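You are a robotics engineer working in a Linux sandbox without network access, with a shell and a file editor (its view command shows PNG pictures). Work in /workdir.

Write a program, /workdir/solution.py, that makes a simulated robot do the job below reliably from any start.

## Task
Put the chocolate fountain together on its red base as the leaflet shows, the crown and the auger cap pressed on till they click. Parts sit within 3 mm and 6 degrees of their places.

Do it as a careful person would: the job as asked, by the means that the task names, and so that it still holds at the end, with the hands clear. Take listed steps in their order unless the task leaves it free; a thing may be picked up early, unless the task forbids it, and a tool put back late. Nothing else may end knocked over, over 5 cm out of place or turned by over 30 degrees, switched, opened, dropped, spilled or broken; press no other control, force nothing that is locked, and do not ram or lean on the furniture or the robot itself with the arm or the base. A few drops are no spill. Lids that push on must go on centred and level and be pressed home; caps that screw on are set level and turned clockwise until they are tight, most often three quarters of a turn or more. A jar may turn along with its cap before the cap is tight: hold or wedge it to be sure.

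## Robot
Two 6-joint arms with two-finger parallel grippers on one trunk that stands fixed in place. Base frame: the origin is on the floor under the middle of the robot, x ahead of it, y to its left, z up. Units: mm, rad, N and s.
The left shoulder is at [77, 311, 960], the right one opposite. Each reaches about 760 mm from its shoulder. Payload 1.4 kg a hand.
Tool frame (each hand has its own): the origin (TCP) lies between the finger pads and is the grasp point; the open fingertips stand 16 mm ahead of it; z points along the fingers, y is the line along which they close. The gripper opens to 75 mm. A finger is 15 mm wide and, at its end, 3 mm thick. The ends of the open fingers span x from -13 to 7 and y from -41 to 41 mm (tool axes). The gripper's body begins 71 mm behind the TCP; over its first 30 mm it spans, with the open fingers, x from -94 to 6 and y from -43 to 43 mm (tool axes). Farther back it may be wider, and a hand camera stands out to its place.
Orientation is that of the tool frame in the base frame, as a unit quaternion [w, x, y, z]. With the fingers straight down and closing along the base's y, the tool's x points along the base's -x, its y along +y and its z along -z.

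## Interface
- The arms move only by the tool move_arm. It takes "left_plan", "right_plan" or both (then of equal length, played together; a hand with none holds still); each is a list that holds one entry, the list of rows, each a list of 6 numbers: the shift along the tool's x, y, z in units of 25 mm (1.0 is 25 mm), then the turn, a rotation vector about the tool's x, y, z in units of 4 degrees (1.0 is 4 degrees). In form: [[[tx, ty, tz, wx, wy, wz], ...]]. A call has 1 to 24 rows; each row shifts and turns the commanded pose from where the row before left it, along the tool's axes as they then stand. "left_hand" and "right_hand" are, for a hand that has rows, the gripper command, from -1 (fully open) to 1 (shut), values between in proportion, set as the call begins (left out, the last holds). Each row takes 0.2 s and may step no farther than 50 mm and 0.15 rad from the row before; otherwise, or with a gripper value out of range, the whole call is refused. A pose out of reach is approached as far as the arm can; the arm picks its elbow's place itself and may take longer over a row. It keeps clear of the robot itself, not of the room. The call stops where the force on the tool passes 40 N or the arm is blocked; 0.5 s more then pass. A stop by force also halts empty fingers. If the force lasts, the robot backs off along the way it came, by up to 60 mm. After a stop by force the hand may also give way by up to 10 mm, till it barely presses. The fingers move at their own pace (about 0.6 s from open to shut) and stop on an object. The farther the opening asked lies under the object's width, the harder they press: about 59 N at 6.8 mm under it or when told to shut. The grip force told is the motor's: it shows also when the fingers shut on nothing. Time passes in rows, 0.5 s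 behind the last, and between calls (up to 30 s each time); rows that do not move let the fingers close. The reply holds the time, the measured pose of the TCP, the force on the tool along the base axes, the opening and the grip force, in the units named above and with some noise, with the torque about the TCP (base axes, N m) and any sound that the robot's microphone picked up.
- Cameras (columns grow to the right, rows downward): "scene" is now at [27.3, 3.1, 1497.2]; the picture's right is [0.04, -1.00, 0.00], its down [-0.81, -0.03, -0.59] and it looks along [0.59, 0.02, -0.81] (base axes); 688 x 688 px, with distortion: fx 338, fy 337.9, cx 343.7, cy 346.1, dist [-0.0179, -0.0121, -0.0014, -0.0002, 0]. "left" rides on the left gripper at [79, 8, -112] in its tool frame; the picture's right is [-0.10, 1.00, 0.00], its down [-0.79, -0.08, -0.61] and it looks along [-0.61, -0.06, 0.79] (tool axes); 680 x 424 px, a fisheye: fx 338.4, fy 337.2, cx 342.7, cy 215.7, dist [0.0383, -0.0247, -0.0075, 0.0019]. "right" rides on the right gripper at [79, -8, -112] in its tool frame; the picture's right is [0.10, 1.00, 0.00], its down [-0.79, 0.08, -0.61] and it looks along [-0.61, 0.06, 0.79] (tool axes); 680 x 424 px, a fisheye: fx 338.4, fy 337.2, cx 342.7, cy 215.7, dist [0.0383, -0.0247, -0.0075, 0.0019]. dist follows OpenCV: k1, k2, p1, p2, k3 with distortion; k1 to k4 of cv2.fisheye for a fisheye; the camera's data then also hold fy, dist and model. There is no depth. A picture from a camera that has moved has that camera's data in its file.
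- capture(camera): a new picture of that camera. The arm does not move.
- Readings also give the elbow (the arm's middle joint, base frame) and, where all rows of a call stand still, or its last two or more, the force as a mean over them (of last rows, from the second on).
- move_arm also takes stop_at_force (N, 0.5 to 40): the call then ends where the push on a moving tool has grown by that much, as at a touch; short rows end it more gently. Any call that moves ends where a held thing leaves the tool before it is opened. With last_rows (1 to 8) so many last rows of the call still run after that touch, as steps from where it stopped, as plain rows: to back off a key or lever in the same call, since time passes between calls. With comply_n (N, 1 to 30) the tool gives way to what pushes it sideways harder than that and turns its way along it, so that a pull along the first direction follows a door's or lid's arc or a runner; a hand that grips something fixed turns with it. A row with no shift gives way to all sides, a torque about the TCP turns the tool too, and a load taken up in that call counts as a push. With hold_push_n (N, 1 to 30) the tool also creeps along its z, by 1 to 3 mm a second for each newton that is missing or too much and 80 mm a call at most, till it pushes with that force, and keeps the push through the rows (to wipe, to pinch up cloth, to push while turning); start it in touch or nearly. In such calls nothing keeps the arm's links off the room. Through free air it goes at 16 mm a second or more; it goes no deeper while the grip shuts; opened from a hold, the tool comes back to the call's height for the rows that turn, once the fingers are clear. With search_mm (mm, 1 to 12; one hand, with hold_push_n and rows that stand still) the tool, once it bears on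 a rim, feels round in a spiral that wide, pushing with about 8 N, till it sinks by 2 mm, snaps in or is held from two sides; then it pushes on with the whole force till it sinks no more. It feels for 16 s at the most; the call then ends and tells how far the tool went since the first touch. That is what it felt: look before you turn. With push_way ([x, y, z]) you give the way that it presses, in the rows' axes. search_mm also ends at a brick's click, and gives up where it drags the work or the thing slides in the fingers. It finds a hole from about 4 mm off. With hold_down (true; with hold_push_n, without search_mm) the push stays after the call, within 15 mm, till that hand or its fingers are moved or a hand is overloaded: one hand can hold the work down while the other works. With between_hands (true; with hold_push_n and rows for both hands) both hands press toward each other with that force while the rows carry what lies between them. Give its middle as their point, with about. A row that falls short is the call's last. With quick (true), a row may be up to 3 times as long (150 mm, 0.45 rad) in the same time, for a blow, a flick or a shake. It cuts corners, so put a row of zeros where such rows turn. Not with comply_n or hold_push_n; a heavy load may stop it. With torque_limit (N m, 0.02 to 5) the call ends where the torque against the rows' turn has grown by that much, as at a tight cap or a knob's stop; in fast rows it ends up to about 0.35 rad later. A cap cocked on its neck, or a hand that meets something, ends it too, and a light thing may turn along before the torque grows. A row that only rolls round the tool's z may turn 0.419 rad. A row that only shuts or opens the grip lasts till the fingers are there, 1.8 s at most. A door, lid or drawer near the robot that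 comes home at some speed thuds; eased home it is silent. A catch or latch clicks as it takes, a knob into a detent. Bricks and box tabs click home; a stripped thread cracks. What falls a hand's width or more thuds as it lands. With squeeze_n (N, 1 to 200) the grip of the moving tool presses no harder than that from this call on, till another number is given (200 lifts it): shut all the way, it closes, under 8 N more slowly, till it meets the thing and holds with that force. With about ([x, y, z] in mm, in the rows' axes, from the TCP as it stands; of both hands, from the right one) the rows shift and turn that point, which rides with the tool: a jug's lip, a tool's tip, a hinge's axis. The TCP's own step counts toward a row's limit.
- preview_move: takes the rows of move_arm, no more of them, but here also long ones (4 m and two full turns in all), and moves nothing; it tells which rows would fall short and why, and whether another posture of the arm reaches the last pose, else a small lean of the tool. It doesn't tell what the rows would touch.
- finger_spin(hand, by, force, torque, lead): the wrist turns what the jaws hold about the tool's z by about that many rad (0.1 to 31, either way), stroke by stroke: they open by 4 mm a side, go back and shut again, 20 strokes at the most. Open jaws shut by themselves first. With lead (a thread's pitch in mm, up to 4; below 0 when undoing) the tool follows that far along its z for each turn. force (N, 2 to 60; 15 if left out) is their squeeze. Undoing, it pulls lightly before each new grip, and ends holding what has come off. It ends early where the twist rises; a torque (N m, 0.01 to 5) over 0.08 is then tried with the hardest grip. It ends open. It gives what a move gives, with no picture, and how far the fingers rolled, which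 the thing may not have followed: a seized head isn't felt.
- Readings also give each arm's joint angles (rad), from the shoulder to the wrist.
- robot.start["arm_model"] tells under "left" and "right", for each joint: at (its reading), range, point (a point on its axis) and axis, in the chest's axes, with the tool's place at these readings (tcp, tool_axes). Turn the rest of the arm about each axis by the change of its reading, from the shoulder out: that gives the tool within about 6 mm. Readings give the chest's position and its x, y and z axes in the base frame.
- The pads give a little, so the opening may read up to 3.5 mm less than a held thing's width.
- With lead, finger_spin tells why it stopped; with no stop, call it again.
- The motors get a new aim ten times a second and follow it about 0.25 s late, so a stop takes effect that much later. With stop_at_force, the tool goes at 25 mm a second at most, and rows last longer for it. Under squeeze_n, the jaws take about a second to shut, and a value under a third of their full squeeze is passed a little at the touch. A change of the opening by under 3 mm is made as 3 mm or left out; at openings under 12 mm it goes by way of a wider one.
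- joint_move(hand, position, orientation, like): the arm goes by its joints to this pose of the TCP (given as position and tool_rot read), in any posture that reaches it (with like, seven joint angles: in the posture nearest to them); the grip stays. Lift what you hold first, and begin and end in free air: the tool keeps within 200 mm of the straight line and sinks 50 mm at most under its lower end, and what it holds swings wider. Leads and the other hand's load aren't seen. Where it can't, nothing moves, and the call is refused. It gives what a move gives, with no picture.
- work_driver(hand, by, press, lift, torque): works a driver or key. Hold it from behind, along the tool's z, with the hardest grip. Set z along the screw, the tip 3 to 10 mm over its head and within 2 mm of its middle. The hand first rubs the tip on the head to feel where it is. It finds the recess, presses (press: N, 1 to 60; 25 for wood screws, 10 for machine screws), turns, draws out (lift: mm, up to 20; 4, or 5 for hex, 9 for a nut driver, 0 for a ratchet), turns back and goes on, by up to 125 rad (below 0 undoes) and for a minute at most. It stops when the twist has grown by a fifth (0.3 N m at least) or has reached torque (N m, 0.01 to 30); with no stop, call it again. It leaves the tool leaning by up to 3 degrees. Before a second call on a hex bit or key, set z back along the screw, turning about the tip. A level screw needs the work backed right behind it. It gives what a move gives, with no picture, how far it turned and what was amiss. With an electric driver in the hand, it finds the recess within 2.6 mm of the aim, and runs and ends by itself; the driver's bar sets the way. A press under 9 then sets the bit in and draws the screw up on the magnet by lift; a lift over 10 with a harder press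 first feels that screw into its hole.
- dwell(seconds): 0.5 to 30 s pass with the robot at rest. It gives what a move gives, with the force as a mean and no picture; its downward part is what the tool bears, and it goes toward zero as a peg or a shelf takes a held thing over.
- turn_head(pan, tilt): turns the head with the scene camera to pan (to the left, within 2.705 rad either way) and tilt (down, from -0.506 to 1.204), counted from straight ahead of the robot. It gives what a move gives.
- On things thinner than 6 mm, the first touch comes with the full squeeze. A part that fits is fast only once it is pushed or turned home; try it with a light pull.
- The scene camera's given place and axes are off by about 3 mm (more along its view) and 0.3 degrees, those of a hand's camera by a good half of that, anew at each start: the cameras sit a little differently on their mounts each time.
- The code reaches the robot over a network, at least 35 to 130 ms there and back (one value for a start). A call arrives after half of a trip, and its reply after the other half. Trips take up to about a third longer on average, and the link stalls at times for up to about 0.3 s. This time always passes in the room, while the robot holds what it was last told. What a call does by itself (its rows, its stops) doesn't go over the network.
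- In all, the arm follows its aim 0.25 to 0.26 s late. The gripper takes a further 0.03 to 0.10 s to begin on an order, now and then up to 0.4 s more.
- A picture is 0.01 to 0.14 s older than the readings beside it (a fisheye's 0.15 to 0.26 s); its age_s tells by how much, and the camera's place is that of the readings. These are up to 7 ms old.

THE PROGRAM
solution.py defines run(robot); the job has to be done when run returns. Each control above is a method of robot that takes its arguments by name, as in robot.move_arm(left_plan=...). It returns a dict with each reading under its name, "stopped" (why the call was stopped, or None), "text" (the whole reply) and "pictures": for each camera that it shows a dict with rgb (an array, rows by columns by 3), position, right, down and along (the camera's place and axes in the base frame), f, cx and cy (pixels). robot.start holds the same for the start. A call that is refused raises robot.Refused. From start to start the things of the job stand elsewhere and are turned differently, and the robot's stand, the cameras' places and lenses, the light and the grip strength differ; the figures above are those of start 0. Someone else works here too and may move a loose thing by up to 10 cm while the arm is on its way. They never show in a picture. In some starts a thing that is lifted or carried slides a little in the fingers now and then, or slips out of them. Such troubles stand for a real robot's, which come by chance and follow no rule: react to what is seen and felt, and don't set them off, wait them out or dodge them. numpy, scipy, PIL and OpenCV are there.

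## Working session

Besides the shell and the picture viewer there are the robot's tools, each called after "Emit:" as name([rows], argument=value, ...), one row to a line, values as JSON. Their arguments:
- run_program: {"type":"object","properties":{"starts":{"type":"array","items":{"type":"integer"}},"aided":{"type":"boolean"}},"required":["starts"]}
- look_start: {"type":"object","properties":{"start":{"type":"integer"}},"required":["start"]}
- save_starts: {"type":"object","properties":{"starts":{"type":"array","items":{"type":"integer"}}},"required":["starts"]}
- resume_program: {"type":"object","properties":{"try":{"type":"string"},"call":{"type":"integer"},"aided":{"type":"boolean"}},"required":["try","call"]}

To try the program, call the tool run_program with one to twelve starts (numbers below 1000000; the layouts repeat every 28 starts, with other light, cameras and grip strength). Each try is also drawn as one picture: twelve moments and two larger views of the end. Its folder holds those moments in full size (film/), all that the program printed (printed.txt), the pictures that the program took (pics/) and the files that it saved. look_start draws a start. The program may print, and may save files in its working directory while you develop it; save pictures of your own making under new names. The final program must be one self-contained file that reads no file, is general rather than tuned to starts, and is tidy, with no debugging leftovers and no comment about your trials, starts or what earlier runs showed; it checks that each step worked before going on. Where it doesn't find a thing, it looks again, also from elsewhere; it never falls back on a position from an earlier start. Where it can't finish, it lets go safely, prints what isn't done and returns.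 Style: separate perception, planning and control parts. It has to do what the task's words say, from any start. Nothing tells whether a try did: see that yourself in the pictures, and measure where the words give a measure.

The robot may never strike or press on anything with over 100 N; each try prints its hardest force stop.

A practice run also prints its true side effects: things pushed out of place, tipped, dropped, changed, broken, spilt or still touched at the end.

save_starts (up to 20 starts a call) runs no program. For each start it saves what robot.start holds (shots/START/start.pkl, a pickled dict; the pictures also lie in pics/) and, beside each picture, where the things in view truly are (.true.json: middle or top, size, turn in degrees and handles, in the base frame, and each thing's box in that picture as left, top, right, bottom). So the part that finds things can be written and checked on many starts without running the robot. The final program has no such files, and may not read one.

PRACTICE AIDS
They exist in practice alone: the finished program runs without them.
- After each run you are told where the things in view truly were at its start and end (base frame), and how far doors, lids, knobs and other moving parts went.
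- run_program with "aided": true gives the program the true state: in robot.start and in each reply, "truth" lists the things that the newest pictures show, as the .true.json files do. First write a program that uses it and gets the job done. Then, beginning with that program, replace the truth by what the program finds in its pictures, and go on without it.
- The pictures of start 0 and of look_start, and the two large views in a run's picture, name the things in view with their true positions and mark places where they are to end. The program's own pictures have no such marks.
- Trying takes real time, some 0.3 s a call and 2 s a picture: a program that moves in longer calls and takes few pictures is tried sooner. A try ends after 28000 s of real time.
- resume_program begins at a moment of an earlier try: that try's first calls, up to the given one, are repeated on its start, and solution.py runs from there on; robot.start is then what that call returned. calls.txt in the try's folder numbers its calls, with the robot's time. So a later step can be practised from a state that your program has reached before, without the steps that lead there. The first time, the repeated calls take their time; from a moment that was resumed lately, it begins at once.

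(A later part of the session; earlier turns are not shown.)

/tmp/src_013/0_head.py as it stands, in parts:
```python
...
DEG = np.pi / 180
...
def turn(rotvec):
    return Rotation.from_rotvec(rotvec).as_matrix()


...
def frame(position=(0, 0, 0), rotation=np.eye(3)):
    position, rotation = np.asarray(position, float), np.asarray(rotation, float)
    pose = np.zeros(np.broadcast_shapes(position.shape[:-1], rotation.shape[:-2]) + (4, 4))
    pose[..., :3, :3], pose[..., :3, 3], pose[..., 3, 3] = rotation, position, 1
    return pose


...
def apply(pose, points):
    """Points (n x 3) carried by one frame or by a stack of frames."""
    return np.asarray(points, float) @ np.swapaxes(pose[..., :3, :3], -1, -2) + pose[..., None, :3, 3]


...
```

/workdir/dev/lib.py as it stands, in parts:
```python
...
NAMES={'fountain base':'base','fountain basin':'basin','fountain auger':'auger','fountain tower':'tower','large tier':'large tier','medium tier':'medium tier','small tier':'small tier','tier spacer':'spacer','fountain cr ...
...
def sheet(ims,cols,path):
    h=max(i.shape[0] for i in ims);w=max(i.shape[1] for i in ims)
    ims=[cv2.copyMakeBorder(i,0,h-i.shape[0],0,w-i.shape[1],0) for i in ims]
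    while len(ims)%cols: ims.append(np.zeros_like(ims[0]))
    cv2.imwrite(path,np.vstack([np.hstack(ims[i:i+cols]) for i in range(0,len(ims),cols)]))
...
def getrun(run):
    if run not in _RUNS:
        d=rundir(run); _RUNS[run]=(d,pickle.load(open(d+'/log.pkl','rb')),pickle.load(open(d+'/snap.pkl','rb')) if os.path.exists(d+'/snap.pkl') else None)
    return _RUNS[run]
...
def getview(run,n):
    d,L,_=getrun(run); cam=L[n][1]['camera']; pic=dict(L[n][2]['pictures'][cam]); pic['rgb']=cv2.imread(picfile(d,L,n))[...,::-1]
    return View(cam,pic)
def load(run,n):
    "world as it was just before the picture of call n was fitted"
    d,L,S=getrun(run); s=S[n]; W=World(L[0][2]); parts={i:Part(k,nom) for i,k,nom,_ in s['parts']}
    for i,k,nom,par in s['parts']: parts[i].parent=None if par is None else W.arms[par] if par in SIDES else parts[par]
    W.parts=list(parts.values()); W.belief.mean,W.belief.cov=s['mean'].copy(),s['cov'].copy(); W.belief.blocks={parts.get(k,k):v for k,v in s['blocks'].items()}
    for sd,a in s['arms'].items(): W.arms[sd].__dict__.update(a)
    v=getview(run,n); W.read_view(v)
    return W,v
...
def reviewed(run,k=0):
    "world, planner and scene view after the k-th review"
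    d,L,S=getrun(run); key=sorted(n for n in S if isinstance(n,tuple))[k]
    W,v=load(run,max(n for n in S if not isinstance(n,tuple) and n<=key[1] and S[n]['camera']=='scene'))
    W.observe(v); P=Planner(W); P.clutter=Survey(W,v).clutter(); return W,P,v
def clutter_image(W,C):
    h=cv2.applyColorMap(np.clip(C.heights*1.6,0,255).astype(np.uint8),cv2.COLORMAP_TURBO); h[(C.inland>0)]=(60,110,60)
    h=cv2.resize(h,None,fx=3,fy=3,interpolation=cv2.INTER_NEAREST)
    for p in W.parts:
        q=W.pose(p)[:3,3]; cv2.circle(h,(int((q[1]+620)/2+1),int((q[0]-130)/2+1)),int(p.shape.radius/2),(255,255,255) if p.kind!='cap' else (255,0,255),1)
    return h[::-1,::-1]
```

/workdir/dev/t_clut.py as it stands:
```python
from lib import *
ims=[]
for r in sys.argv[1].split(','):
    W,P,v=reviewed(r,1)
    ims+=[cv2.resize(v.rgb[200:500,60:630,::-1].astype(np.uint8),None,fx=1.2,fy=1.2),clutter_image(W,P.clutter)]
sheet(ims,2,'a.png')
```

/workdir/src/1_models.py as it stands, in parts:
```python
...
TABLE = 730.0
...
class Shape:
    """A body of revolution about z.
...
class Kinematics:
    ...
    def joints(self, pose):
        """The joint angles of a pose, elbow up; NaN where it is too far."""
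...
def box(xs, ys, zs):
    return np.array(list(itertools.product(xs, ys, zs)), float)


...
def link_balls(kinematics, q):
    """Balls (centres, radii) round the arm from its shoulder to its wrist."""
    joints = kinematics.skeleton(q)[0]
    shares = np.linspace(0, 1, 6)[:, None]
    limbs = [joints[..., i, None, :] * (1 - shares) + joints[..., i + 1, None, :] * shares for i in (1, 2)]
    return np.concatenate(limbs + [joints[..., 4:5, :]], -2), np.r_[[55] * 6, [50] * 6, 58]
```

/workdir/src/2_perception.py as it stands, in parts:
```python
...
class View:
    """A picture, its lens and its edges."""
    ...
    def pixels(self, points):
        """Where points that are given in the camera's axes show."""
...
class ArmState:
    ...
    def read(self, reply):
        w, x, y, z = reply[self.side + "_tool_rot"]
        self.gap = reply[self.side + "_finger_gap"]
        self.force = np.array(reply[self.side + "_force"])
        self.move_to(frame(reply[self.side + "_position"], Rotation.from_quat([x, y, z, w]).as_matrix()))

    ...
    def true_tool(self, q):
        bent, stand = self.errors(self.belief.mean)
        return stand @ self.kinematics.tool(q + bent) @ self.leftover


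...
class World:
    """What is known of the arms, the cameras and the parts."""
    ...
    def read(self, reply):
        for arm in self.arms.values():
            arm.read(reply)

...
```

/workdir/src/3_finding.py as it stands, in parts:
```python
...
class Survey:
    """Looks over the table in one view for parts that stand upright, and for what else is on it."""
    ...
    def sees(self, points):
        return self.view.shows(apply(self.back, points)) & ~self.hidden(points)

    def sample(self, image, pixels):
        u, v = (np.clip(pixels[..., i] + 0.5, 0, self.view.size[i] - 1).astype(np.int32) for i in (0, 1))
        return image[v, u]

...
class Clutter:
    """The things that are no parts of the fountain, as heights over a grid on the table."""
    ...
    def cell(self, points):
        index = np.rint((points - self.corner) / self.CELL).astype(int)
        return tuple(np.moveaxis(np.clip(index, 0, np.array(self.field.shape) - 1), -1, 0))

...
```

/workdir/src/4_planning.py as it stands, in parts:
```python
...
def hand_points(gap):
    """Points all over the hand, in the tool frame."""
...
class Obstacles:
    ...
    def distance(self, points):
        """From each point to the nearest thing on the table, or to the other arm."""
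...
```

```bash
cd /workdir; cat runs/015_start50/trace.txt | cut -c1-200 | head -60; ls runs/015_start49; cat runs/015_start49/printed.txt | tail
```

```text
[2]  travel left 319,451,1010 yaw -10 tilt 21
[4]  travel right 320,-449,1009 yaw 10 tilt 22
[5]    see sc 
[7]  travel left 315,142,959 yaw -47 tilt 3
[8]    see le bsn:96 bas:92 cro:73 spa:100 med:82 spa:99 tow:100
[10]  travel left 175,-10,944 yaw -6 tilt 22
[11]    see le bsn:89 bas:89 lar:97 cro:75 med:79 sml:73 tow:89 spa:100 spa:94 stn:100
[13]  travel left 361,59,936 yaw -74 tilt 12
[14]    see le bas:93 med:90 sml:76 spa:97 spa:98 cap:100 !cro:56 stn:100
[16]  travel left 319,450,1010 yaw -11 tilt 21
[18]  travel right 294,-213,867 yaw 42 tilt 22
[19]    see ri cro:101 sml:97 med:88 lar:90 bas:92 spa:96 stn:100 spa:91 aug:94 tow:90 cap:100
[21]  travel right 170,-44,945 yaw 6 tilt 21
[22]    see ri bas:91 cro:86 bsn:93 lar:89 sml:74 spa:97 med:92 tow:62 spa:100 stn:100
[24]  travel right 395,-151,906 yaw 88 tilt 22
[25]    see ri med:99 bas:91 bsn:81 tow:96 cro:109 lar:80 spa:100 spa:92 cap:100
[27]  travel right 324,-449,1009 yaw 12 tilt 22
[27]    see sc bsn:91 bas:94 lar:78 med:95 sml:83 tow:75 cro:94 aug:60 spa:100 spa:100 stn:90 cap:100
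[27] FOUND spa 278,85,730 spa 238,-53,730 bsn 463,240,730 bas 419,42,730 med 425,-123,730 cap 560,73,730 tow 534,-123,730 stn 546,-216,730 sml 402,-281,730 lar 277,241,730 cro 282,-172,730
[27] TROUBLE in advance : the basin is out of reach
[27] WITHDRAW left 74.9
[27] WITHDRAW right 74.9
[28]    see sc bsn:92 bas:94 lar:78 med:95 sml:82 tow:80 cro:97 aug:55 spa:100 spa:100 stn:90 cap:100
[28] TROUBLE in advance : the basin is out of reach
[28] WITHDRAW left 74.9
[28] WITHDRAW right 74.9
[29]    see sc bsn:92 bas:94 lar:78 med:94 sml:84 tow:78 cro:92 !aug:52 spa:100 spa:100 stn:90 cap:100
[29] TROUBLE in advance : the basin is out of reach
[29] WITHDRAW left 74.9
[29] WITHDRAW right 74.9
[30]    see sc bsn:94 bas:94 lar:77 med:95 sml:84 tow:82 cro:92 aug:55 spa:100 spa:100 stn:90 cap:100
[30] TROUBLE in advance : the basin is out of reach
[30] WITHDRAW left 74.9
[30] WITHDRAW right 74.9
[31]    see sc bsn:91 bas:94 lar:78 med:95 sml:84 tow:77 cro:92 aug:60 spa:100 spa:100 stn:93 cap:100
[31] TROUBLE in advance : the basin is out of reach
[31] WITHDRAW left 74.9
[31] WITHDRAW right 74.9
[32]    see sc bsn:92 bas:94 lar:79 med:97 sml:84 tow:78 cro:92 aug:55 spa:100 spa:100 stn:97 cap:100
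[32] TROUBLE in advance : the basin is out of reach
[32] WITHDRAW left 74.9
[32] WITHDRAW right 74.9
[33]    see sc bsn:92 bas:94 lar:79 med:93 sml:84 tow:77 cro:92 aug:63 spa:100 spa:100 stn:93 cap:100
[33] TROUBLE in advance : the basin is out of reach
[33] WITHDRAW left 74.9
[33] WITHDRAW right 74.9
[34]    see sc bsn:92 bas:94 lar:79 med:97 sml:84 tow:80 cro:92 aug:60 spa:100 spa:100 stn:93 cap:100
[34] TROUBLE in advance : the basin is out of reach
[34] WITHDRAW left 74.9
[34] WITHDRAW right 74.9
[35]    see sc bsn:91 bas:94 lar:78 med:98 sml:79 tow:83 cro:92 aug:60 spa:100 spa:100 stn:93 cap:100
[35] TROUBLE in advance : the basin is out of reach
[35] WITHDRAW left 74.9
[35] WITHDRAW right 74.9
calls.txt
film
film.png
log.pkl
pics
printed.txt
snap.pkl
solution.py
trace.txt
The fountain is together.
wall 921 cpu 98
```

```bash
cd /workdir/dev; export OMP_NUM_THREADS=1 OPENBLAS_NUM_THREADS=1; python3 t_clut.py 015_start50,015_start46,015_start49
```

```text
(no output)
```

View /workdir/dev/a.png

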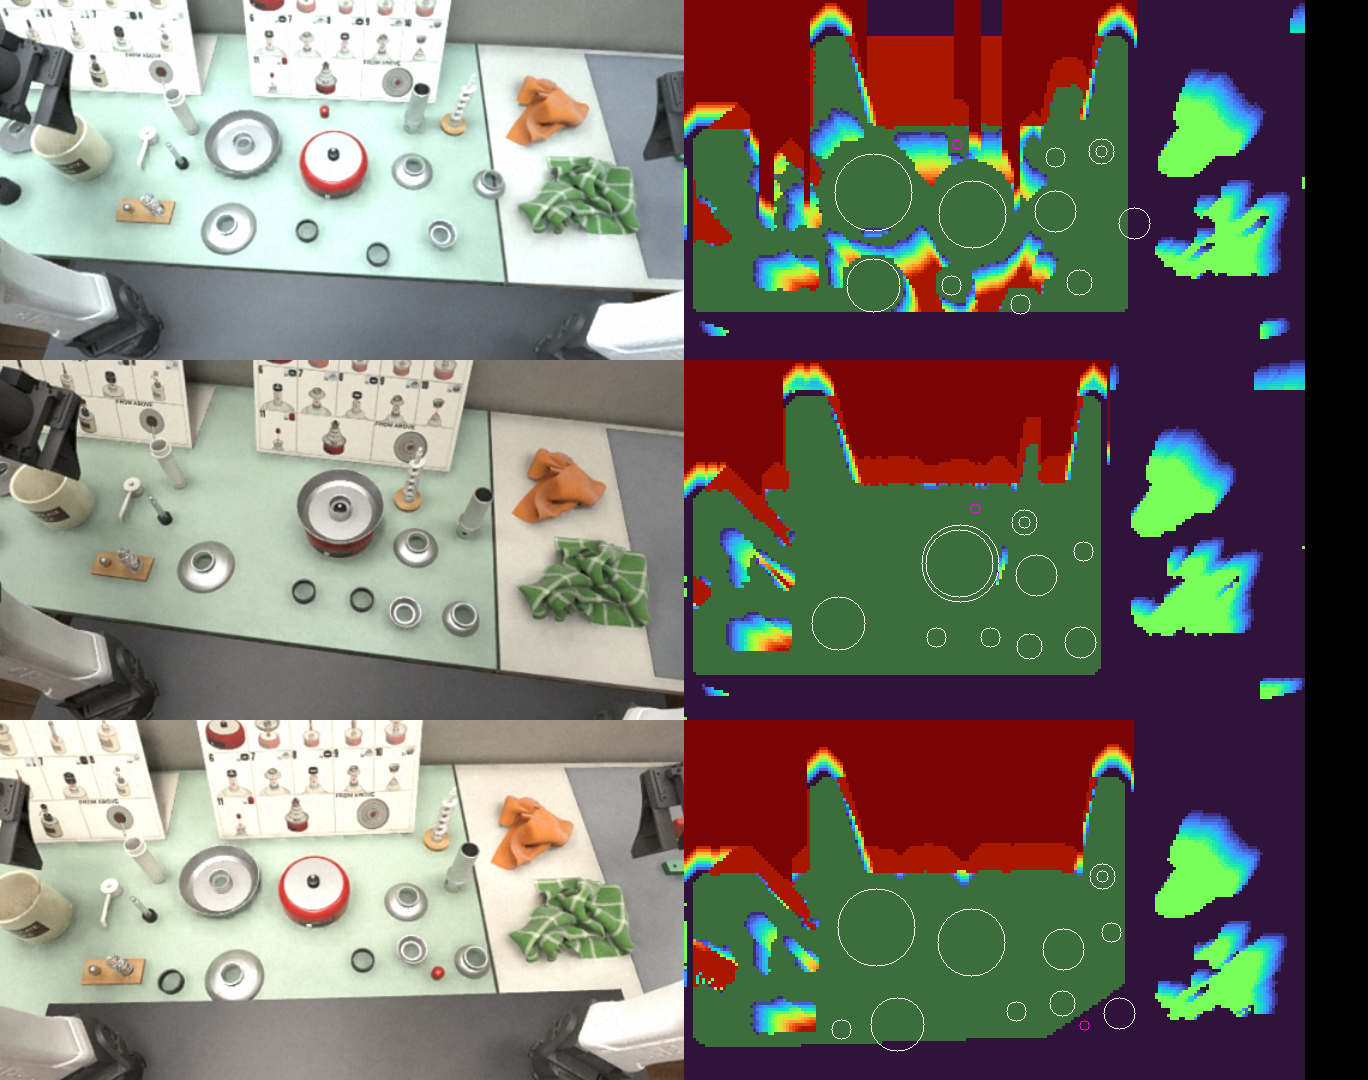

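```bash
cd /workdir/dev; export OMP_NUM_THREADS=1 OPENBLAS_NUM_THREADS=1; cat > t_tab.py <<'E'
from lib import *
W,P,v=reviewed('015_start50',0)
S=Survey(W,v)
for x in (250,330,400,480,560):
    print(x,[tuple(S.sample(cv2.GaussianBlur(v.rgb,(0,0),1.5),S.pixels(np.array([[x,y,TABLE]])))[0].astype(int).tolist()) for y in (-240,-50,150,340,480)])
logs=np.log(cv2.GaussianBlur(v.rgb,(0,0),0.8)+12)
middle = box(np.arange(250, 600, 8), np.arange(-260, 300, 8), [TABLE])
samples = S.sample(logs, S.pixels(middle[S.sees(middle)])).reshape(-1, 3)
green = samples @ [-0.5, 1, -0.5]
ref=np.median(samples[green >= np.median(green)], 0); print(np.exp(ref)-12)
d=logs-ref
pink=d@np.float32([.5,-1,.5]); warm=d@np.float32([1,0,-1]); light=d.mean(2)
f=lambda a,s:cv2.applyColorMap(np.clip(128+a/s*128,0,255).astype(np.uint8),cv2.COLORMAP_TURBO)[200:500,30:660]
sheet([f(pink,0.1),f(warm,0.3),f(light,0.7),f(S.colours['table']-.5,.5)],2,'a.png')
E
python3 t_tab.py; ls ../shots | wc -l; ls ../shots | tr '\n' ' '
```

```text
250 [(200, 234, 219), (153, 178, 172), (232, 254, 254), (220, 254, 242), (172, 201, 189)]
330 [(207, 242, 227), (230, 254, 253), (235, 254, 254), (226, 254, 249), (174, 204, 191)]
400 [(197, 230, 216), (207, 242, 227), (217, 253, 242), (206, 241, 228), (203, 238, 222)]
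480 [(212, 247, 231), (230, 254, 253), (206, 241, 229), (199, 232, 220), (240, 253, 248)]
560 [(188, 177, 143), (229, 254, 253), (238, 254, 253), (238, 254, 254), (230, 254, 250)]
[208.16 242.63 228.32]
28
0 1 10 11 12 13 14 15 16 17 18 19 2 20 21 22 23 24 25 26 27 3 4 5 6 7 8 9 
```

View /workdir/dev/a.png

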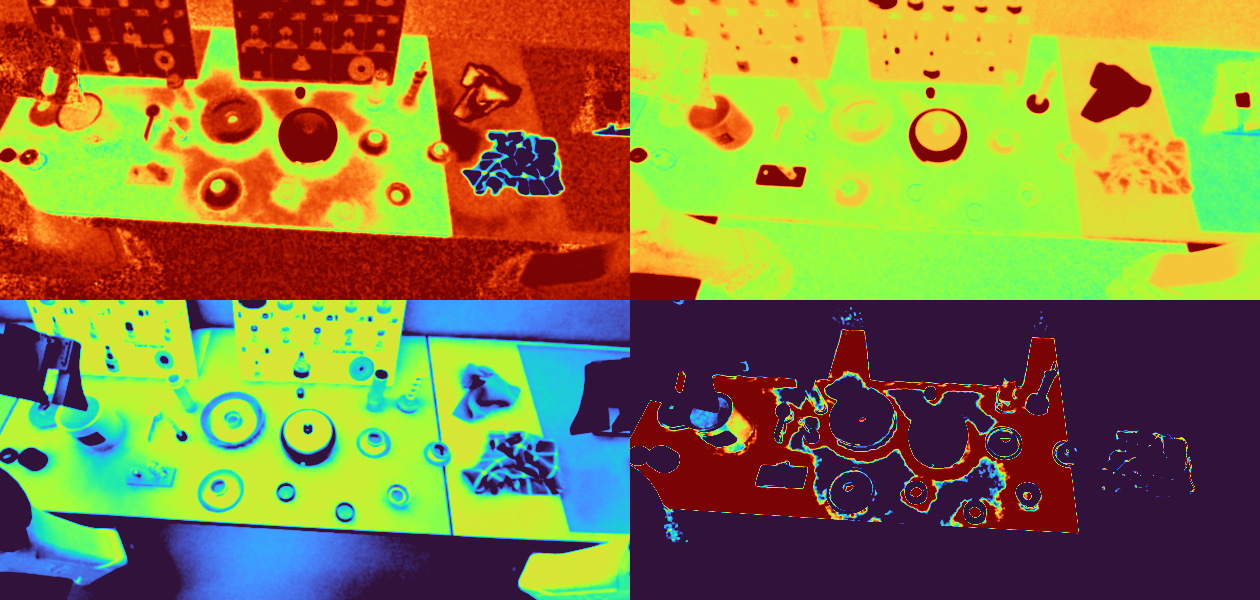

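```bash
cd /workdir/dev; export OMP_NUM_THREADS=1 OPENBLAS_NUM_THREADS=1; grep -E "travel|PICK|MOUNT|SETDOWN|!!|LOWER" ../runs/015_start49/trace.txt | cut -c1-110 | awk '{printf "%s ; ", $0} END{print ""}' | sed 's/travel //g; s/  */ /g' | fold -w 4000; cat > t_bar.py <<'E'
from lib import *
run=sys.argv[1]
d,L,S=getrun(run)
ns=[n for n,e in enumerate(L) if e[0]=='capture' and e[1]['camera']=='scene']
print(ns)
ims=[]
for n in ns:
    v=getview(run,n); im=cv2.resize(v.rgb[250:450,60:260,::-1].astype(np.uint8),None,fx=1.2,fy=1.2); cv2.putText(im,str(n),(5,20),0,0.7,(255,0,0),2); ims.append(im)
sheet(ims,5,'a.png')
E
python3 t_bar.py 015_start49
```

```text
[2] left 318,450,1010 yaw -10 tilt 21 ; [4] right 320,-450,1010 yaw 9 tilt 22 ; [7] left 270,128,908 yaw -41 tilt 3 ; [10] left 254,-21,904 yaw -8 tilt 2 ; [13] left 302,25,887 yaw -77 tilt 11 ; [16] left 321,450,1008 yaw -11 tilt 22 ; [18] right 269,-170,909 yaw 47 tilt 3 ; [21] right 253,-24,903 yaw 3 tilt 2 ; [24] right 301,-68,889 yaw 77 tilt 11 ; [27] right 322,-450,1007 yaw 11 tilt 22 ; [27] PICK crown 279,48,730 right tilt 20 yaw 150 cost 3.9 RELAY to 280,-136,730 ; [30] right 296,37,818 yaw 149 tilt 19 ; [53] SETDOWN ; [55] right 280,-132,813 yaw 62 tilt 19 ; [56] LOWER ; [67] right 322,-449,1011 yaw 11 tilt 22 ; [68] PICK basin 434,236,730 right tilt 45 yaw 42 cost 0.1 ; [71] right 406,210,796 yaw 42 tilt 44 ; [94] MOUNT basin ; [96] right 396,41,858 yaw 48 tilt 45 ; [98] left 316,154,869 yaw -54 tilt 42 ; [121] left 323,448,1008 yaw -10 tilt 23 ; [123] right 320,-452,1008 yaw 9 tilt 21 ; [124] PICK auger 535,-216,740 right tilt 55 yaw 36 cost 0.3 ; [126] right 503,-242,935 yaw 35 tilt 55 ; [149] MOUNT auger ; [151] right 403,40,998 yaw 48 tilt 56 ; [153] left 314,155,940 yaw -54 tilt 41 ; [176] left 320,448,1009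 yaw -10 tilt 23 ; [178] right 320,-454,1008 yaw 8 tilt 22 ; [179] PICK tower 422,-236,730 left tilt 58 yaw -60 cost 0.1 ; [182] left 399,-196,894 yaw -60 tilt 57 ; [205] MOUNT tower ; [207] left 399,48,1057 yaw -48 tilt 59 ; [209] right 315,-63,938 yaw 54 tilt 42 ; [243] left 320,450,1010 yaw -10 tilt 22 ; [245] right 321,-450,1010 yaw 9 tilt 23 ; [246] PICK large tier 239,192,730 right tilt 54 yaw 90 cost 0.6 ; [249] right 241,149,804 yaw 90 tilt 54 ; [272] MOUNT large tier ; [274] right 395,37,1011 yaw 49 tilt 54 ; [276] left 314,155,954 yaw -54 tilt 41 ; [301] left 323,448,1009 yaw -11 tilt 23 ; [303] right 321,-452,1013 yaw 7 tilt 22 ; [304] PICK spacer 265,-45,730 left tilt 48 yaw -78 cost 1.2 ; [306] left 257,-6,790 yaw -78 tilt 48 ; [329] MOUNT spacer ; [331] left 396,48,1001 yaw -49 tilt 47 ; [333] right 314,-64,971 yaw 55 tilt 42 ; [356] left 319,452,1011 yaw -9 tilt 22 ; [358] right 319,-450,1008 yaw 10 tilt 22 ; [359] PICK medium tier 388,-138,730 left tilt 50 yaw -36 cost 0.4 ; [362] left 354,-112,800 yaw -36 tilt 50 ; [385] MOUNT medium tier ; [387] left 396,52,1012 yaw -48 tilt 50 ; [389] right 315,-64,971 yaw 54 tilt 42 ; [412] left 320,450,1010 yaw -9 tilt 22 ; [414] right 320,-450,1009 yaw 9 tilt 23 ; [415] PICK spacer 230,306,730 right tilt 48 yaw 90 cost 2.4 ; [415] TROUBLE in : the right arm finds no free path ; [415] PICK spacer 230,306,730 right tilt 43 yaw 90 cost 2.9 ; [415] TROUBLE in : the right arm finds no free path ; [415] PICK spacer 230,306,730 right tilt 48 yaw 90 cost 4.4 RELAY to 472,-136,730 ; [415] TROUBLE in : the right arm finds no free path ; [415] PICK spacer 230,306,730 left tilt -30 yaw -72 cost 4.9 RELAY to 448,200,730 ; [417] left 239,279,798 yaw 109 tilt 29 ; [440] SETDOWN ; [443] left 447,207,796 yaw -96 tilt 31 ; [444] LOWER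 ; [456] left 322,450,1012 yaw -12 tilt 22 ; [457] PICK spacer 448,199,730 left tilt 48 yaw -36 cost 0.2 ; [459] left 420,228,792 yaw -35 tilt 49 ; [482] MOUNT spacer ; [484] left 402,49,1005 yaw -48 tilt 48 ; [486] right 313,-64,986 yaw 55 tilt 42 ; [506] left 321,451,1010 yaw -9 tilt 22 ; [508] right 319,-449,1008 yaw 10 tilt 22 ; [509] PICK small tier 261,-251,730 left tilt 50 yaw -78 cost 1.3 ; [512] left 255,-208,802 yaw -78 tilt 50 ; [535] MOUNT small tier ; [537] left 398,51,1012 yaw -49 tilt 51 ; [539] right 317,-66,988 yaw 54 tilt 41 ; [560] left 321,450,1010 yaw -9 tilt 22 ; [562] right 321,-449,1008 yaw 10 tilt 22 ; [563] PICK crown 280,-137,730 left tilt 50 yaw -84 cost 0.2 ; [566] left 276,-91,799 yaw -84 tilt 49 ; [589] MOUNT crown ; [591] left 395,49,1011 yaw -49 tilt 49 ; [593] right 310,-70,987 yaw 54 tilt 50 ; [610] !! move_arm None ['heard: snap'] ; [617] left 319,451,1011 yaw -9 tilt 22 ; [619] right 322,-450,1008 yaw 10 tilt 22 ; [620] PICK cap 237,-181,730 left tilt 48 yaw -90 cost 0.1 ; [623] left 238,-142,795 yaw -90 ti
lt 48 ; [646] MOUNT cap ; [648] left 400,44,1003 yaw -49 tilt 48 ; [650] right 315,-65,1026 yaw 54 tilt 42 ; [667] !! move_arm None ['heard: snap'] ; [674] left 320,452,1010 yaw -9 tilt 22 ; [676] right 321,-449,1010 yaw 9 tilt 22 ; 
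[5, 68, 124, 179, 246, 304, 359, 415, 457, 509, 563, 620]
```

View /workdir/dev/a.png

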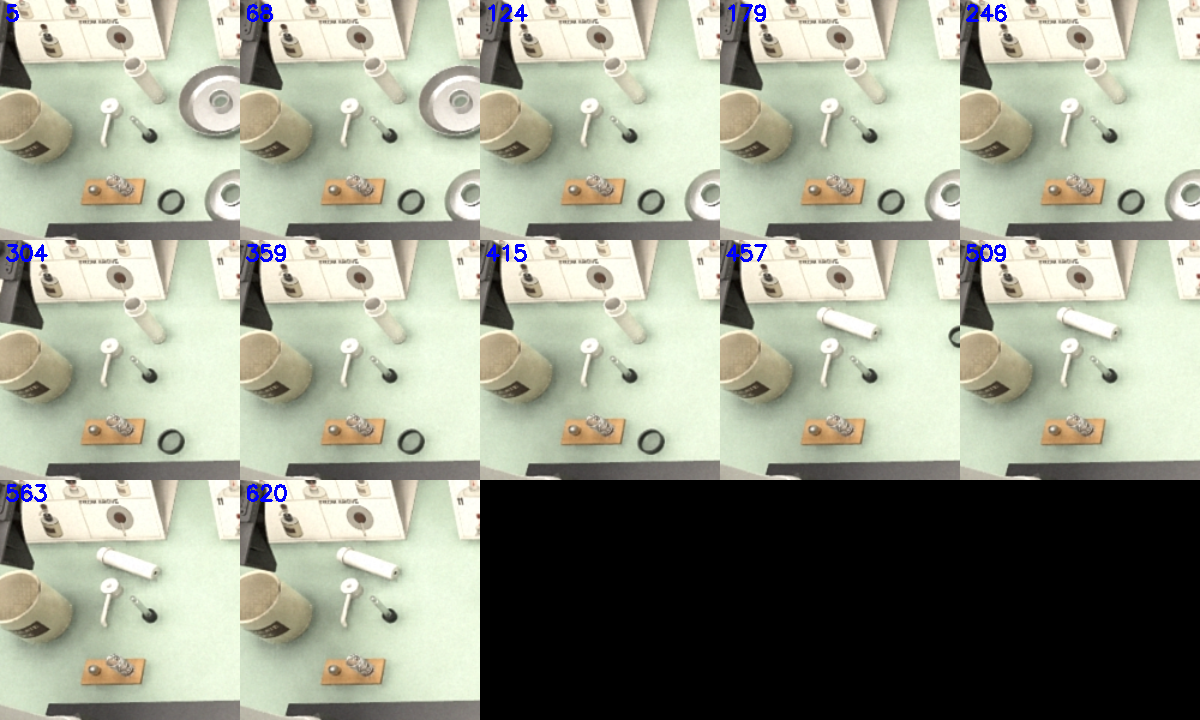

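```bash
cd /workdir/dev; export OMP_NUM_THREADS=1 OPENBLAS_NUM_THREADS=1; python3 - <<'E'
import json,glob
t=json.load(open(glob.glob('/workdir/shots/21/pics/*scene.true.json')[0]))
t=t if isinstance(t,list) else t.get('things',t)
for x in t:
    if 'fountain' not in x['name'] and 'tier' not in x['name']: print(x['name'],x['centre'],x.get('size'),x.get('foot_top_z'))
E
cat > t_hit.py <<'E'
from lib import *
run='015_start49'; d,L,S=getrun(run)
keys=sorted(n for n in S if isinstance(n,tuple)); print([k[1] for k in keys])
k=[k[1] for k in keys].index(415)
W,P,v=reviewed(run,k)
H=S[keys[k]].astype(float); C=Clutter(Survey.AREA[0],H,H==0)
i,j,_=C.cell(np.array([450,362,730.])); print(H[i-5:i+8,j-5:j+8].astype(int))
arm=W.arms['left']; bar=Shape([(0,0,0),(16,0,0),(16,127,0),(0,127,0)])
for n in range(415,458):
    name,kw,rep=L[n]
    if name!='move_arm' or 'left_plan' not in kw: continue
    prev=[e[2] for e in L[:n] if 'left_position' in e[2]][-1]; arm.read(prev); pose=arm.reading.copy(); out=[]
    for r in kw['left_plan'][0]:
        pose=pose@frame(np.array(r[:3])*25,turn(np.array(r[3:])*4*DEG)); q=arm.kinematics.joints(pose)
        pts=hand_points(round(arm.gap)); hand=apply(arm.true_tool(q),pts); c,rr=link_balls(arm.kinematics,q)
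        dh=bar.distance(hand-[450,362,730]); db=bar.distance(c-[450,362,730])-rr
        out.append('%d%s/%d(%d)'%(dh.min(),pts[dh.argmin()].astype(int).tolist() if dh.min()<25 else '',db.min(),C.distance(hand).min()))
    if len(out)>5 or n>443: print(n,' '.join(out) if len(out)>5 else out[-1])
E
python3 t_hit.py
```

```text
auger cap [230.0, -184.0, 742.0] [22.0, 22.0, 25.0] [730.0, 755.0]
peg stand [527.0, -222.0, 741.0] [56.0, 56.0, 22.0] [730.0, 752.0]
green tea towel [327.0, -458.0, 747.0] None None
orange napkin [550.0, -431.0, 748.0] None None
pump spring [250.0, 383.0, 768.0] [25.0, 25.0, 60.0] [738.0, 798.0]
pump plunger [360.0, 363.0, 774.0] [26.0, 26.0, 88.0] [730.0, 818.0]
[27, 68, 124, 179, 246, 304, 359, 415, 457, 509, 563, 620]
[[0 0 0 0 0 0 0 0 0 0 0 0 0]
 [0 0 0 0 0 0 0 0 0 0 0 0 0]
 [0 0 0 0 0 0 0 0 0 0 0 0 0]
 [0 0 0 0 0 0 0 0 0 0 0 0 0]
 [0 0 0 0 0 0 0 0 0 0 0 0 0]
 [0 0 0 0 0 0 0 0 0 0 0 0 0]
 [0 0 0 0 0 0 0 0 0 0 0 0 0]
 [0 0 0 0 0 0 0 0 0 0 0 0 0]
 [0 0 0 0 0 0 0 0 0 0 0 0 0]
 [0 0 0 0 0 0 0 0 0 0 0 0 0]
 [0 0 0 0 0 0 0 0 0 0 0 0 0]
 [0 0 0 0 0 0 0 0 0 0 0 0 0]
 [0 0 0 0 0 0 0 0 0 0 0 0 0]]
417 131/260(117) 127/254(115) 119/246(115) 113/234(116) 105/220(99) 98/206(87) 91/193(75) 89/180(69) 91/168(64) 94/156(64) 109/145(61) 126/134(59) 140/157(57) 151/178(58) 159/194(57) 158/194(59) 158/195(57) 159/195(51) 160/195(51) 160/195(51) 160/195(51)
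424 160/195(51) 159/193(45) 159/190(39) 159/189(29) 159/189(29) 159/189(29)
442 165/183(33) 165/180(33) 165/176(33) 164/170(39) 160/163(39) 155/155(45) 146/148(51) 138/140(51) 129/132(57) 120/124(57) 111/116(59) 103/108(63) 96/99(63) 90/91(58) 85/82(52) 81/74(48) 78/65(43) 76/58(40) 76/62(44) 73/67(39) 68/71(40) 59/76(45) 50/81(50) 48/86(54)
443 40/92(59) 35/97(65) 38/100(71) 21[-94, -46, -65]/75(46) 11[-94, -15, -81]/47(42) 16[-94, 15, -81]/20(48) 14[-74, 0, -126]/4(45) 12[-74, 25, -126]/-4(39) 12[-74, 25, -126]/-4(39) 12[-74, 25, -126]/-4(39)
445 4[-74, 4, -150]/-22(40)
446 0[-74, 4, -150]/-21(39)
447 0[-74, 4, -150]/-21(39)
448 0[-74, 20, -174]/-22(39)
449 -1[-74, 20, -174]/-22(41)
450 0[-74, 4, -150]/-23(39)
451 1[-74, 4, -150]/-22(39)
452 -3[-74, 4, -150]/-27(33) -3[-74, 4, -150]/-33(33) 0[-74, 0, -126]/-21(33) -6[-94, 18, -81]/-9(33) -10[-94, 18, -81]/0(29) -10[-94, 18, -81]/0(29) -10[-94, 18, -81]/0(29)
455 -9[-94, 0, -81]/5(29) -14[-94, 0, -81]/17(28) -7[-94, -9, -65]/34(29) -3[-94, -27, -55]/57(27) 20[-94, -54, -55]/84(51) 43/106(69) 53/116(78) 60/126(81) 66/136(86) 71/146(85) 74/156(86) 77/165(85) 81/175(87) 84/185(93) 87/195(102) 92/205(110) 99/215(115) 108/224(116) 114/234(112) 120/243(110) 126/253(110) 131/260(116) 134/264(121) 134/264(121)
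456 137/265(121)
```

```bash
cd /workdir/dev; export OMP_NUM_THREADS=1 OPENBLAS_NUM_THREADS=1; cat > t_hit2.py <<'E'
from lib import *
ims=[]
for run,k in (('015_start49',1),('015_start49',7),('015_start50',0),('015_start46',1),('015_start30',1)):
    W,P,v=reviewed(run,k); S=Survey(W,v)
    c=S.pixels(np.array([[450,362,760.]]))[0].astype(int); sl=np.s_[c[1]-45:c[1]+45,c[0]-45:c[0]+45]
    up=lambda a:cv2.resize(a,None,fx=3,fy=3,interpolation=cv2.INTER_NEAREST)
    im=v.rgb[...,::-1].astype(np.uint8).copy(); t=cv2.cvtColor((255*S.colours['table']).astype(np.uint8),cv2.COLOR_GRAY2BGR)
    ims+=[up(im[sl]),up(t[sl]),clutter_image(W,P.clutter)[60:330,0:270]]
sheet([ims[3*i+j] for j in range(3) for i in range(5)],5,'a.png')
E
python3 t_hit2.py
```

```text
(no output)
```

View /workdir/dev/a.png

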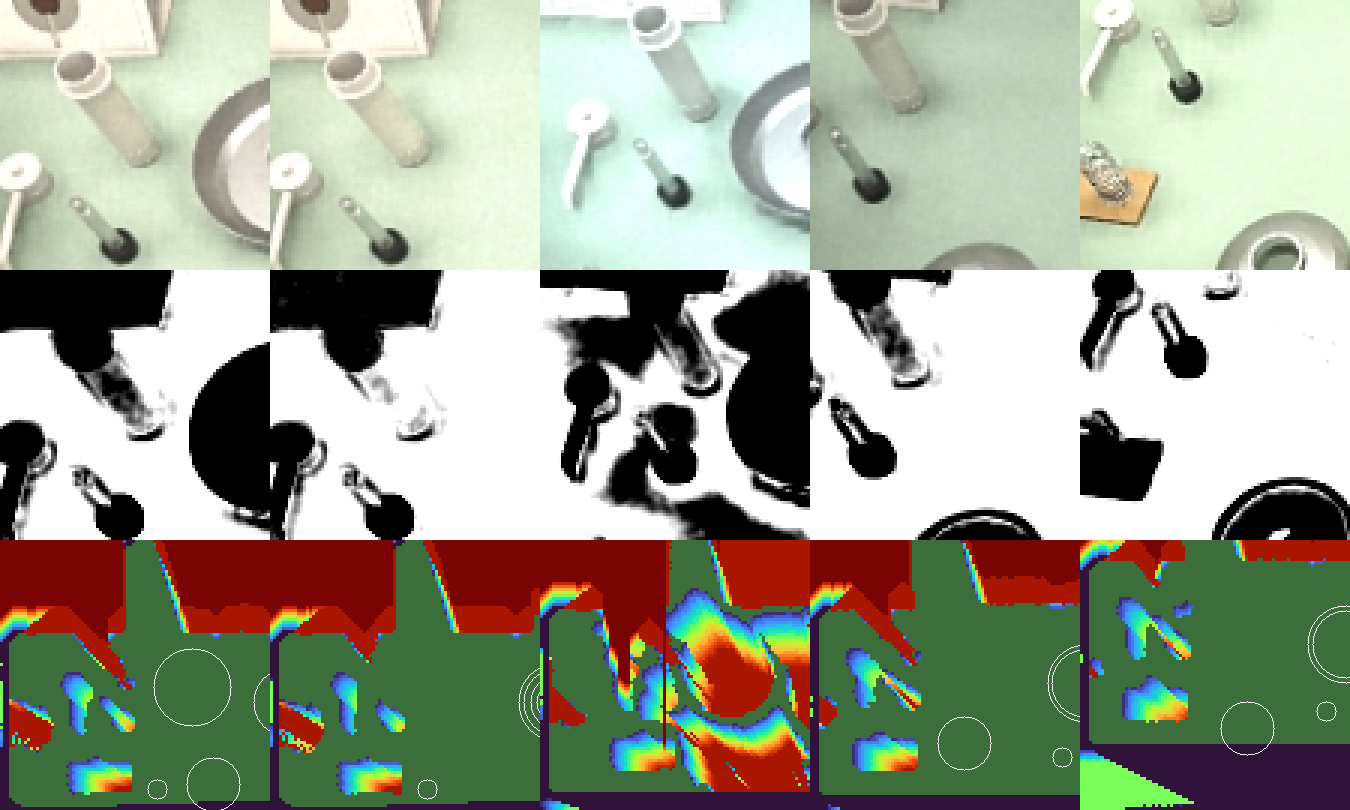

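Emit:
save_starts(starts=[1000,1001,1002,1003,1004,1005,1006,1007,1008,1009,1010,1011,1012,1013,1014,1015,1016,1017,1018,1019])

```text
shots/1000: start.pkl, pics/000_scene.true.json, pics/000_right.true.json, pics/000_left.true.json
shots/1001: start.pkl, pics/000_scene.true.json, pics/000_right.true.json, pics/000_left.true.json
shots/1002: start.pkl, pics/000_scene.true.json, pics/000_right.true.json, pics/000_left.true.json
shots/1003: start.pkl, pics/000_scene.true.json, pics/000_right.true.json, pics/000_left.true.json
shots/1004: start.pkl, pics/000_scene.true.json, pics/000_right.true.json, pics/000_left.true.json
shots/1005: start.pkl, pics/000_scene.true.json, pics/000_right.true.json, pics/000_left.true.json
shots/1006: start.pkl, pics/000_scene.true.json, pics/000_right.true.json, pics/000_left.true.json
shots/1007: start.pkl, pics/000_scene.true.json, pics/000_right.true.json, pics/000_left.true.json
shots/1008: start.pkl, pics/000_scene.true.json, pics/000_right.true.json, pics/000_left.true.json
shots/1009: start.pkl, pics/000_scene.true.json, pics/000_right.true.json, pics/000_left.true.json
shots/1010: start.pkl, pics/000_scene.true.json, pics/000_right.true.json, pics/000_left.true.json
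shots/1011: start.pkl, pics/000_scene.true.json, pics/000_right.true.json, pics/000_left.true.json
shots/1012: start.pkl, pics/000_scene.true.json, pics/000_right.true.json, pics/000_left.true.json
shots/1013: start.pkl, pics/000_scene.true.json, pics/000_right.true.json, pics/000_left.true.json
shots/1014: start.pkl, pics/000_scene.true.json, pics/000_right.true.json, pics/000_left.true.json
shots/1015: start.pkl, pics/000_scene.true.json, pics/000_right.true.json, pics/000_left.true.json
shots/1016: start.pkl, pics/000_scene.true.json, pics/000_right.true.json, pics/000_left.true.json
shots/1017: start.pkl, pics/000_scene.true.json, pics/000_right.true.json, pics/000_left.true.json
shots/1018: start.pkl, pics/000_scene.true.json, pics/000_right.true.json, pics/000_left.true.json
shots/1019: start.pkl, pics/000_scene.true.json, pics/000_right.true.json, pics/000_left.true.json
```

```bash
cd /workdir/dev; cat t_det.py | head -30
```

```text
from lib import *
KINDS=['base','basin','tower','large tier','medium tier','small tier','spacer','spacer','crown','cap','stand']
ims=[]
for n in map(int,sys.argv[1].split(',')):
    s=pickle.load(open(f'/workdir/shots/{n}/start.pkl','rb')); W=World(s); v=View('scene',s['pictures']['scene']); S=Survey(W,v)
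    tp=truth_parts(json.load(open(f'/workdir/shots/{n}/pics/000_scene.true.json'))['things']); t=time.time()
    miss=S.find([Part(k) for k in KINDS]); t1=time.time()
    wrong=[(p.kind,W.pose(p)[:2,3].round()) for p in W.parts if min(np.linalg.norm(W.pose(p)[:2,3]-q[:2]) for k,q in tp if k==p.kind)>16]
    vis=['%s(%s)'%(m.kind,'/'.join('%.1f'%S.sees(np.vstack([p for p,c in S.rings(k,q)])).mean() for k,q in tp if k==m.kind)) for m in miss]
    print(n,'%.1fs'%(t1-t),'WRONG' if wrong else '',wrong or '','missing',*vis)
    if len(sys.argv)>2:
        for p in list(W.parts):
            if p.kind=='stand': W.put(Part('auger'),W.pose(p)@frame([0,0,10]),ON_TABLE)
        C=S.clutter(); h=cv2.applyColorMap(np.clip(C.heights*1.6,0,255).astype(np.uint8),cv2.COLORMAP_TURBO); h[(C.inland>0)]=(60,110,60)
        for k,q in tp: cv2.circle(h,(int((q[1]+620)/6),int((q[0]-130)/6)),int(SHAPES[k].radius/6),(255,255,255),1)
        ims+=[v.rgb[190:490,...,::-1].astype(np.uint8),cv2.resize(h[::-1,::-1],None,fx=2.5,fy=2.5,interpolation=cv2.INTER_NEAREST)]
if ims: sheet(ims,2,'a.png')
```

Emit:
save_starts(starts=[1020,1021,1022,1023,1024,1025,1026,1027,1028,1029,1030,1031,1032,1033,1034,1035,1036,1037,1038,1039])

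```text
shots/1020: start.pkl, pics/000_scene.true.json, pics/000_right.true.json, pics/000_left.true.json
shots/1021: start.pkl, pics/000_scene.true.json, pics/000_right.true.json, pics/000_left.true.json
shots/1022: start.pkl, pics/000_scene.true.json, pics/000_right.true.json, pics/000_left.true.json
shots/1023: start.pkl, pics/000_scene.true.json, pics/000_right.true.json, pics/000_left.true.json
shots/1024: start.pkl, pics/000_scene.true.json, pics/000_right.true.json, pics/000_left.true.json
shots/1025: start.pkl, pics/000_scene.true.json, pics/000_right.true.json, pics/000_left.true.json
shots/1026: start.pkl, pics/000_scene.true.json, pics/000_right.true.json, pics/000_left.true.json
shots/1027: start.pkl, pics/000_scene.true.json, pics/000_right.true.json, pics/000_left.true.json
shots/1028: start.pkl, pics/000_scene.true.json, pics/000_right.true.json, pics/000_left.true.json
shots/1029: start.pkl, pics/000_scene.true.json, pics/000_right.true.json, pics/000_left.true.json
shots/1030: start.pkl, pics/000_scene.true.json, pics/000_right.true.json, pics/000_left.true.json
shots/1031: start.pkl, pics/000_scene.true.json, pics/000_right.true.json, pics/000_left.true.json
shots/1032: start.pkl, pics/000_scene.true.json, pics/000_right.true.json, pics/000_left.true.json
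shots/1033: start.pkl, pics/000_scene.true.json, pics/000_right.true.json, pics/000_left.true.json
shots/1034: start.pkl, pics/000_scene.true.json, pics/000_right.true.json, pics/000_left.true.json
shots/1035: start.pkl, pics/000_scene.true.json, pics/000_right.true.json, pics/000_left.true.json
shots/1036: start.pkl, pics/000_scene.true.json, pics/000_right.true.json, pics/000_left.true.json
shots/1037: start.pkl, pics/000_scene.true.json, pics/000_right.true.json, pics/000_left.true.json
shots/1038: start.pkl, pics/000_scene.true.json, pics/000_right.true.json, pics/000_left.true.json
shots/1039: start.pkl, pics/000_scene.true.json, pics/000_right.true.json, pics/000_left.true.json
```

```bash
cd /workdir/dev; export OMP_NUM_THREADS=1 OPENBLAS_NUM_THREADS=1; cat > t_exp.py <<'E'
from lib import *
out=[]
for f in sorted(glob.glob('/workdir/shots/*/start.pkl'),key=lambda f:int(f.split('/')[-2])):
    n=int(f.split('/')[-2]); s=pickle.load(open(f,'rb')); W=World(s); v=View('scene',s['pictures']['scene']); S=Survey(W,v)
    m=box(np.arange(250, 600, 8), np.arange(-260, 300, 8), [TABLE]); m=m[S.sees(m)]
    c=S.sample(cv2.GaussianBlur(v.rgb,(0,0),1),S.pixels(m))
    out.append('%d:%s/%.0f%%'%(n,np.percentile(c,80,0).astype(int).tolist(),100*np.mean(c[:,1]>251)))
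print(' '.join(out).replace(', ',','))
t=json.load(open('/workdir/shots/1000/pics/000_scene.true.json'))['things']
print([(x['name'],x['centre'],x.get('size')) for x in t if x['name'] not in NAMES])
E
python3 t_exp.py
```

```text
0:[184,193,161]/0% 1:[167,185,178]/0% 2:[174,197,169]/1% 3:[216,220,189]/0% 4:[192,203,180]/0% 5:[172,186,159]/0% 6:[169,181,153]/0% 7:[159,167,146]/0% 8:[201,210,173]/1% 9:[178,188,176]/0% 10:[174,197,181]/0% 11:[217,224,193]/1% 12:[137,156,138]/0% 13:[182,198,174]/1% 14:[177,193,165]/0% 15:[162,185,166]/0% 16:[206,214,193]/0% 17:[185,202,190]/0% 18:[178,194,180]/0% 19:[165,181,168]/0% 20:[160,171,156]/0% 21:[211,224,210]/0% 22:[166,172,148]/0% 23:[131,138,127]/0% 24:[203,208,174]/1% 25:[215,230,202]/1% 26:[196,212,187]/1% 27:[160,170,152]/0% 1000:[174,196,185]/0% 1001:[159,166,147]/0% 1002:[181,187,166]/0% 1003:[169,175,151]/0% 1004:[202,215,194]/1% 1005:[179,184,161]/0% 1006:[194,210,188]/1% 1007:[211,219,184]/1% 1008:[190,213,193]/1% 1009:[174,190,180]/0% 1010:[190,206,180]/1% 1011:[184,195,170]/0% 1012:[212,236,216]/1% 1013:[164,186,165]/0% 1014:[165,189,177]/0% 1015:[192,201,175]/0% 1016:[164,174,152]/0% 1017:[209,222,192]/1% 1018:[200,234,224]/1% 1019:[144,151,133]/0% 1020:[220,224,197]/0% 1021:[195,211,195]/1% 1022:[187,203,192]/1% 1023:[222,227,189]/1% 1024:[167,174,154]/0% 1025:[183,200,186]/0% 1026:[184,200,187]/0% 1027:[171,185,165]/1% 1028:[165,176,157]/0% 1029:[157,166,152]/0% 1030:[174,182,157]/1% 1031:[163,184,172]/0% 1032:[185,189,167]/1% 1033:[191,210,185]/1% 1034:[178,203,186]/1% 1035:[209,223,201]/1% 1036:[165,178,164]/0% 1037:[153,166,152]/0% 1038:[191,207,178]/1% 1039:[175,183,166]/1%
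[('pump plunger', [360.0, 363.0, 774.0], [26.0, 26.0, 88.0]), ('peg stand', [451.0, -227.0, 741.0], [56.0, 56.0, 22.0]), ('pump spring', [250.0, 383.0, 768.0], [25.0, 25.0, 60.0]), ('pump barrel', [450.0, 363.0, 794.0], [39.0, 39.0, 127.0]), ('small parts board', [250.0, 413.0, 742.0], [110.0, 48.0, 24.0])]
```

```bash
cd /workdir/dev; export OMP_NUM_THREADS=1 OPENBLAS_NUM_THREADS=1; cat > t_fine.py <<'E'
from lib import *
ims=[]
for run,k in (('015_start49',7),('015_start50',0),('015_start46',1),('015_start30',1),('015_start33',1)):
    W,P,v=reviewed(run,k); S=Survey(W,v)
    logs=np.log(cv2.GaussianBlur(v.rgb,(0,0),0.8)+12)
    middle = box(np.arange(250, 600, 8), np.arange(-260, 300, 8), [TABLE])
    samples = S.sample(logs, S.pixels(middle[S.sees(middle)])).reshape(-1, 3)
    green = samples @ [-0.5, 1, -0.5]; ref=np.median(samples[green >= np.median(green)], 0); d=logs-ref
    pink=d@np.float32([.5,-1,.5]); warm=d@np.float32([1,0,-1]); light=d.mean(2)
    c=S.pixels(np.array([[430,300,760.]]))[0].astype(int); sl=np.s_[c[1]-50:c[1]+50,c[0]-68:c[0]+68]
    up=lambda a:cv2.resize(a[sl],None,fx=2,fy=2,interpolation=cv2.INTER_NEAREST)
    f=lambda a,s:cv2.applyColorMap(np.clip(128+a/s*128,0,255).astype(np.uint8),cv2.COLORMAP_TURBO)
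    rough=cv2.morphologyEx(light.astype(np.float32), cv2.MORPH_GRADIENT, np.ones((3, 3), np.uint8))
    ims+=[up(v.rgb[...,::-1].astype(np.uint8)),up(f(pink,.05)),up(f(warm,.1)),up(f(light,.4)),up(f(rough-.05,.05))]
sheet(ims,5,'a.png')
E
python3 t_fine.py
```

```text
(no output)
```

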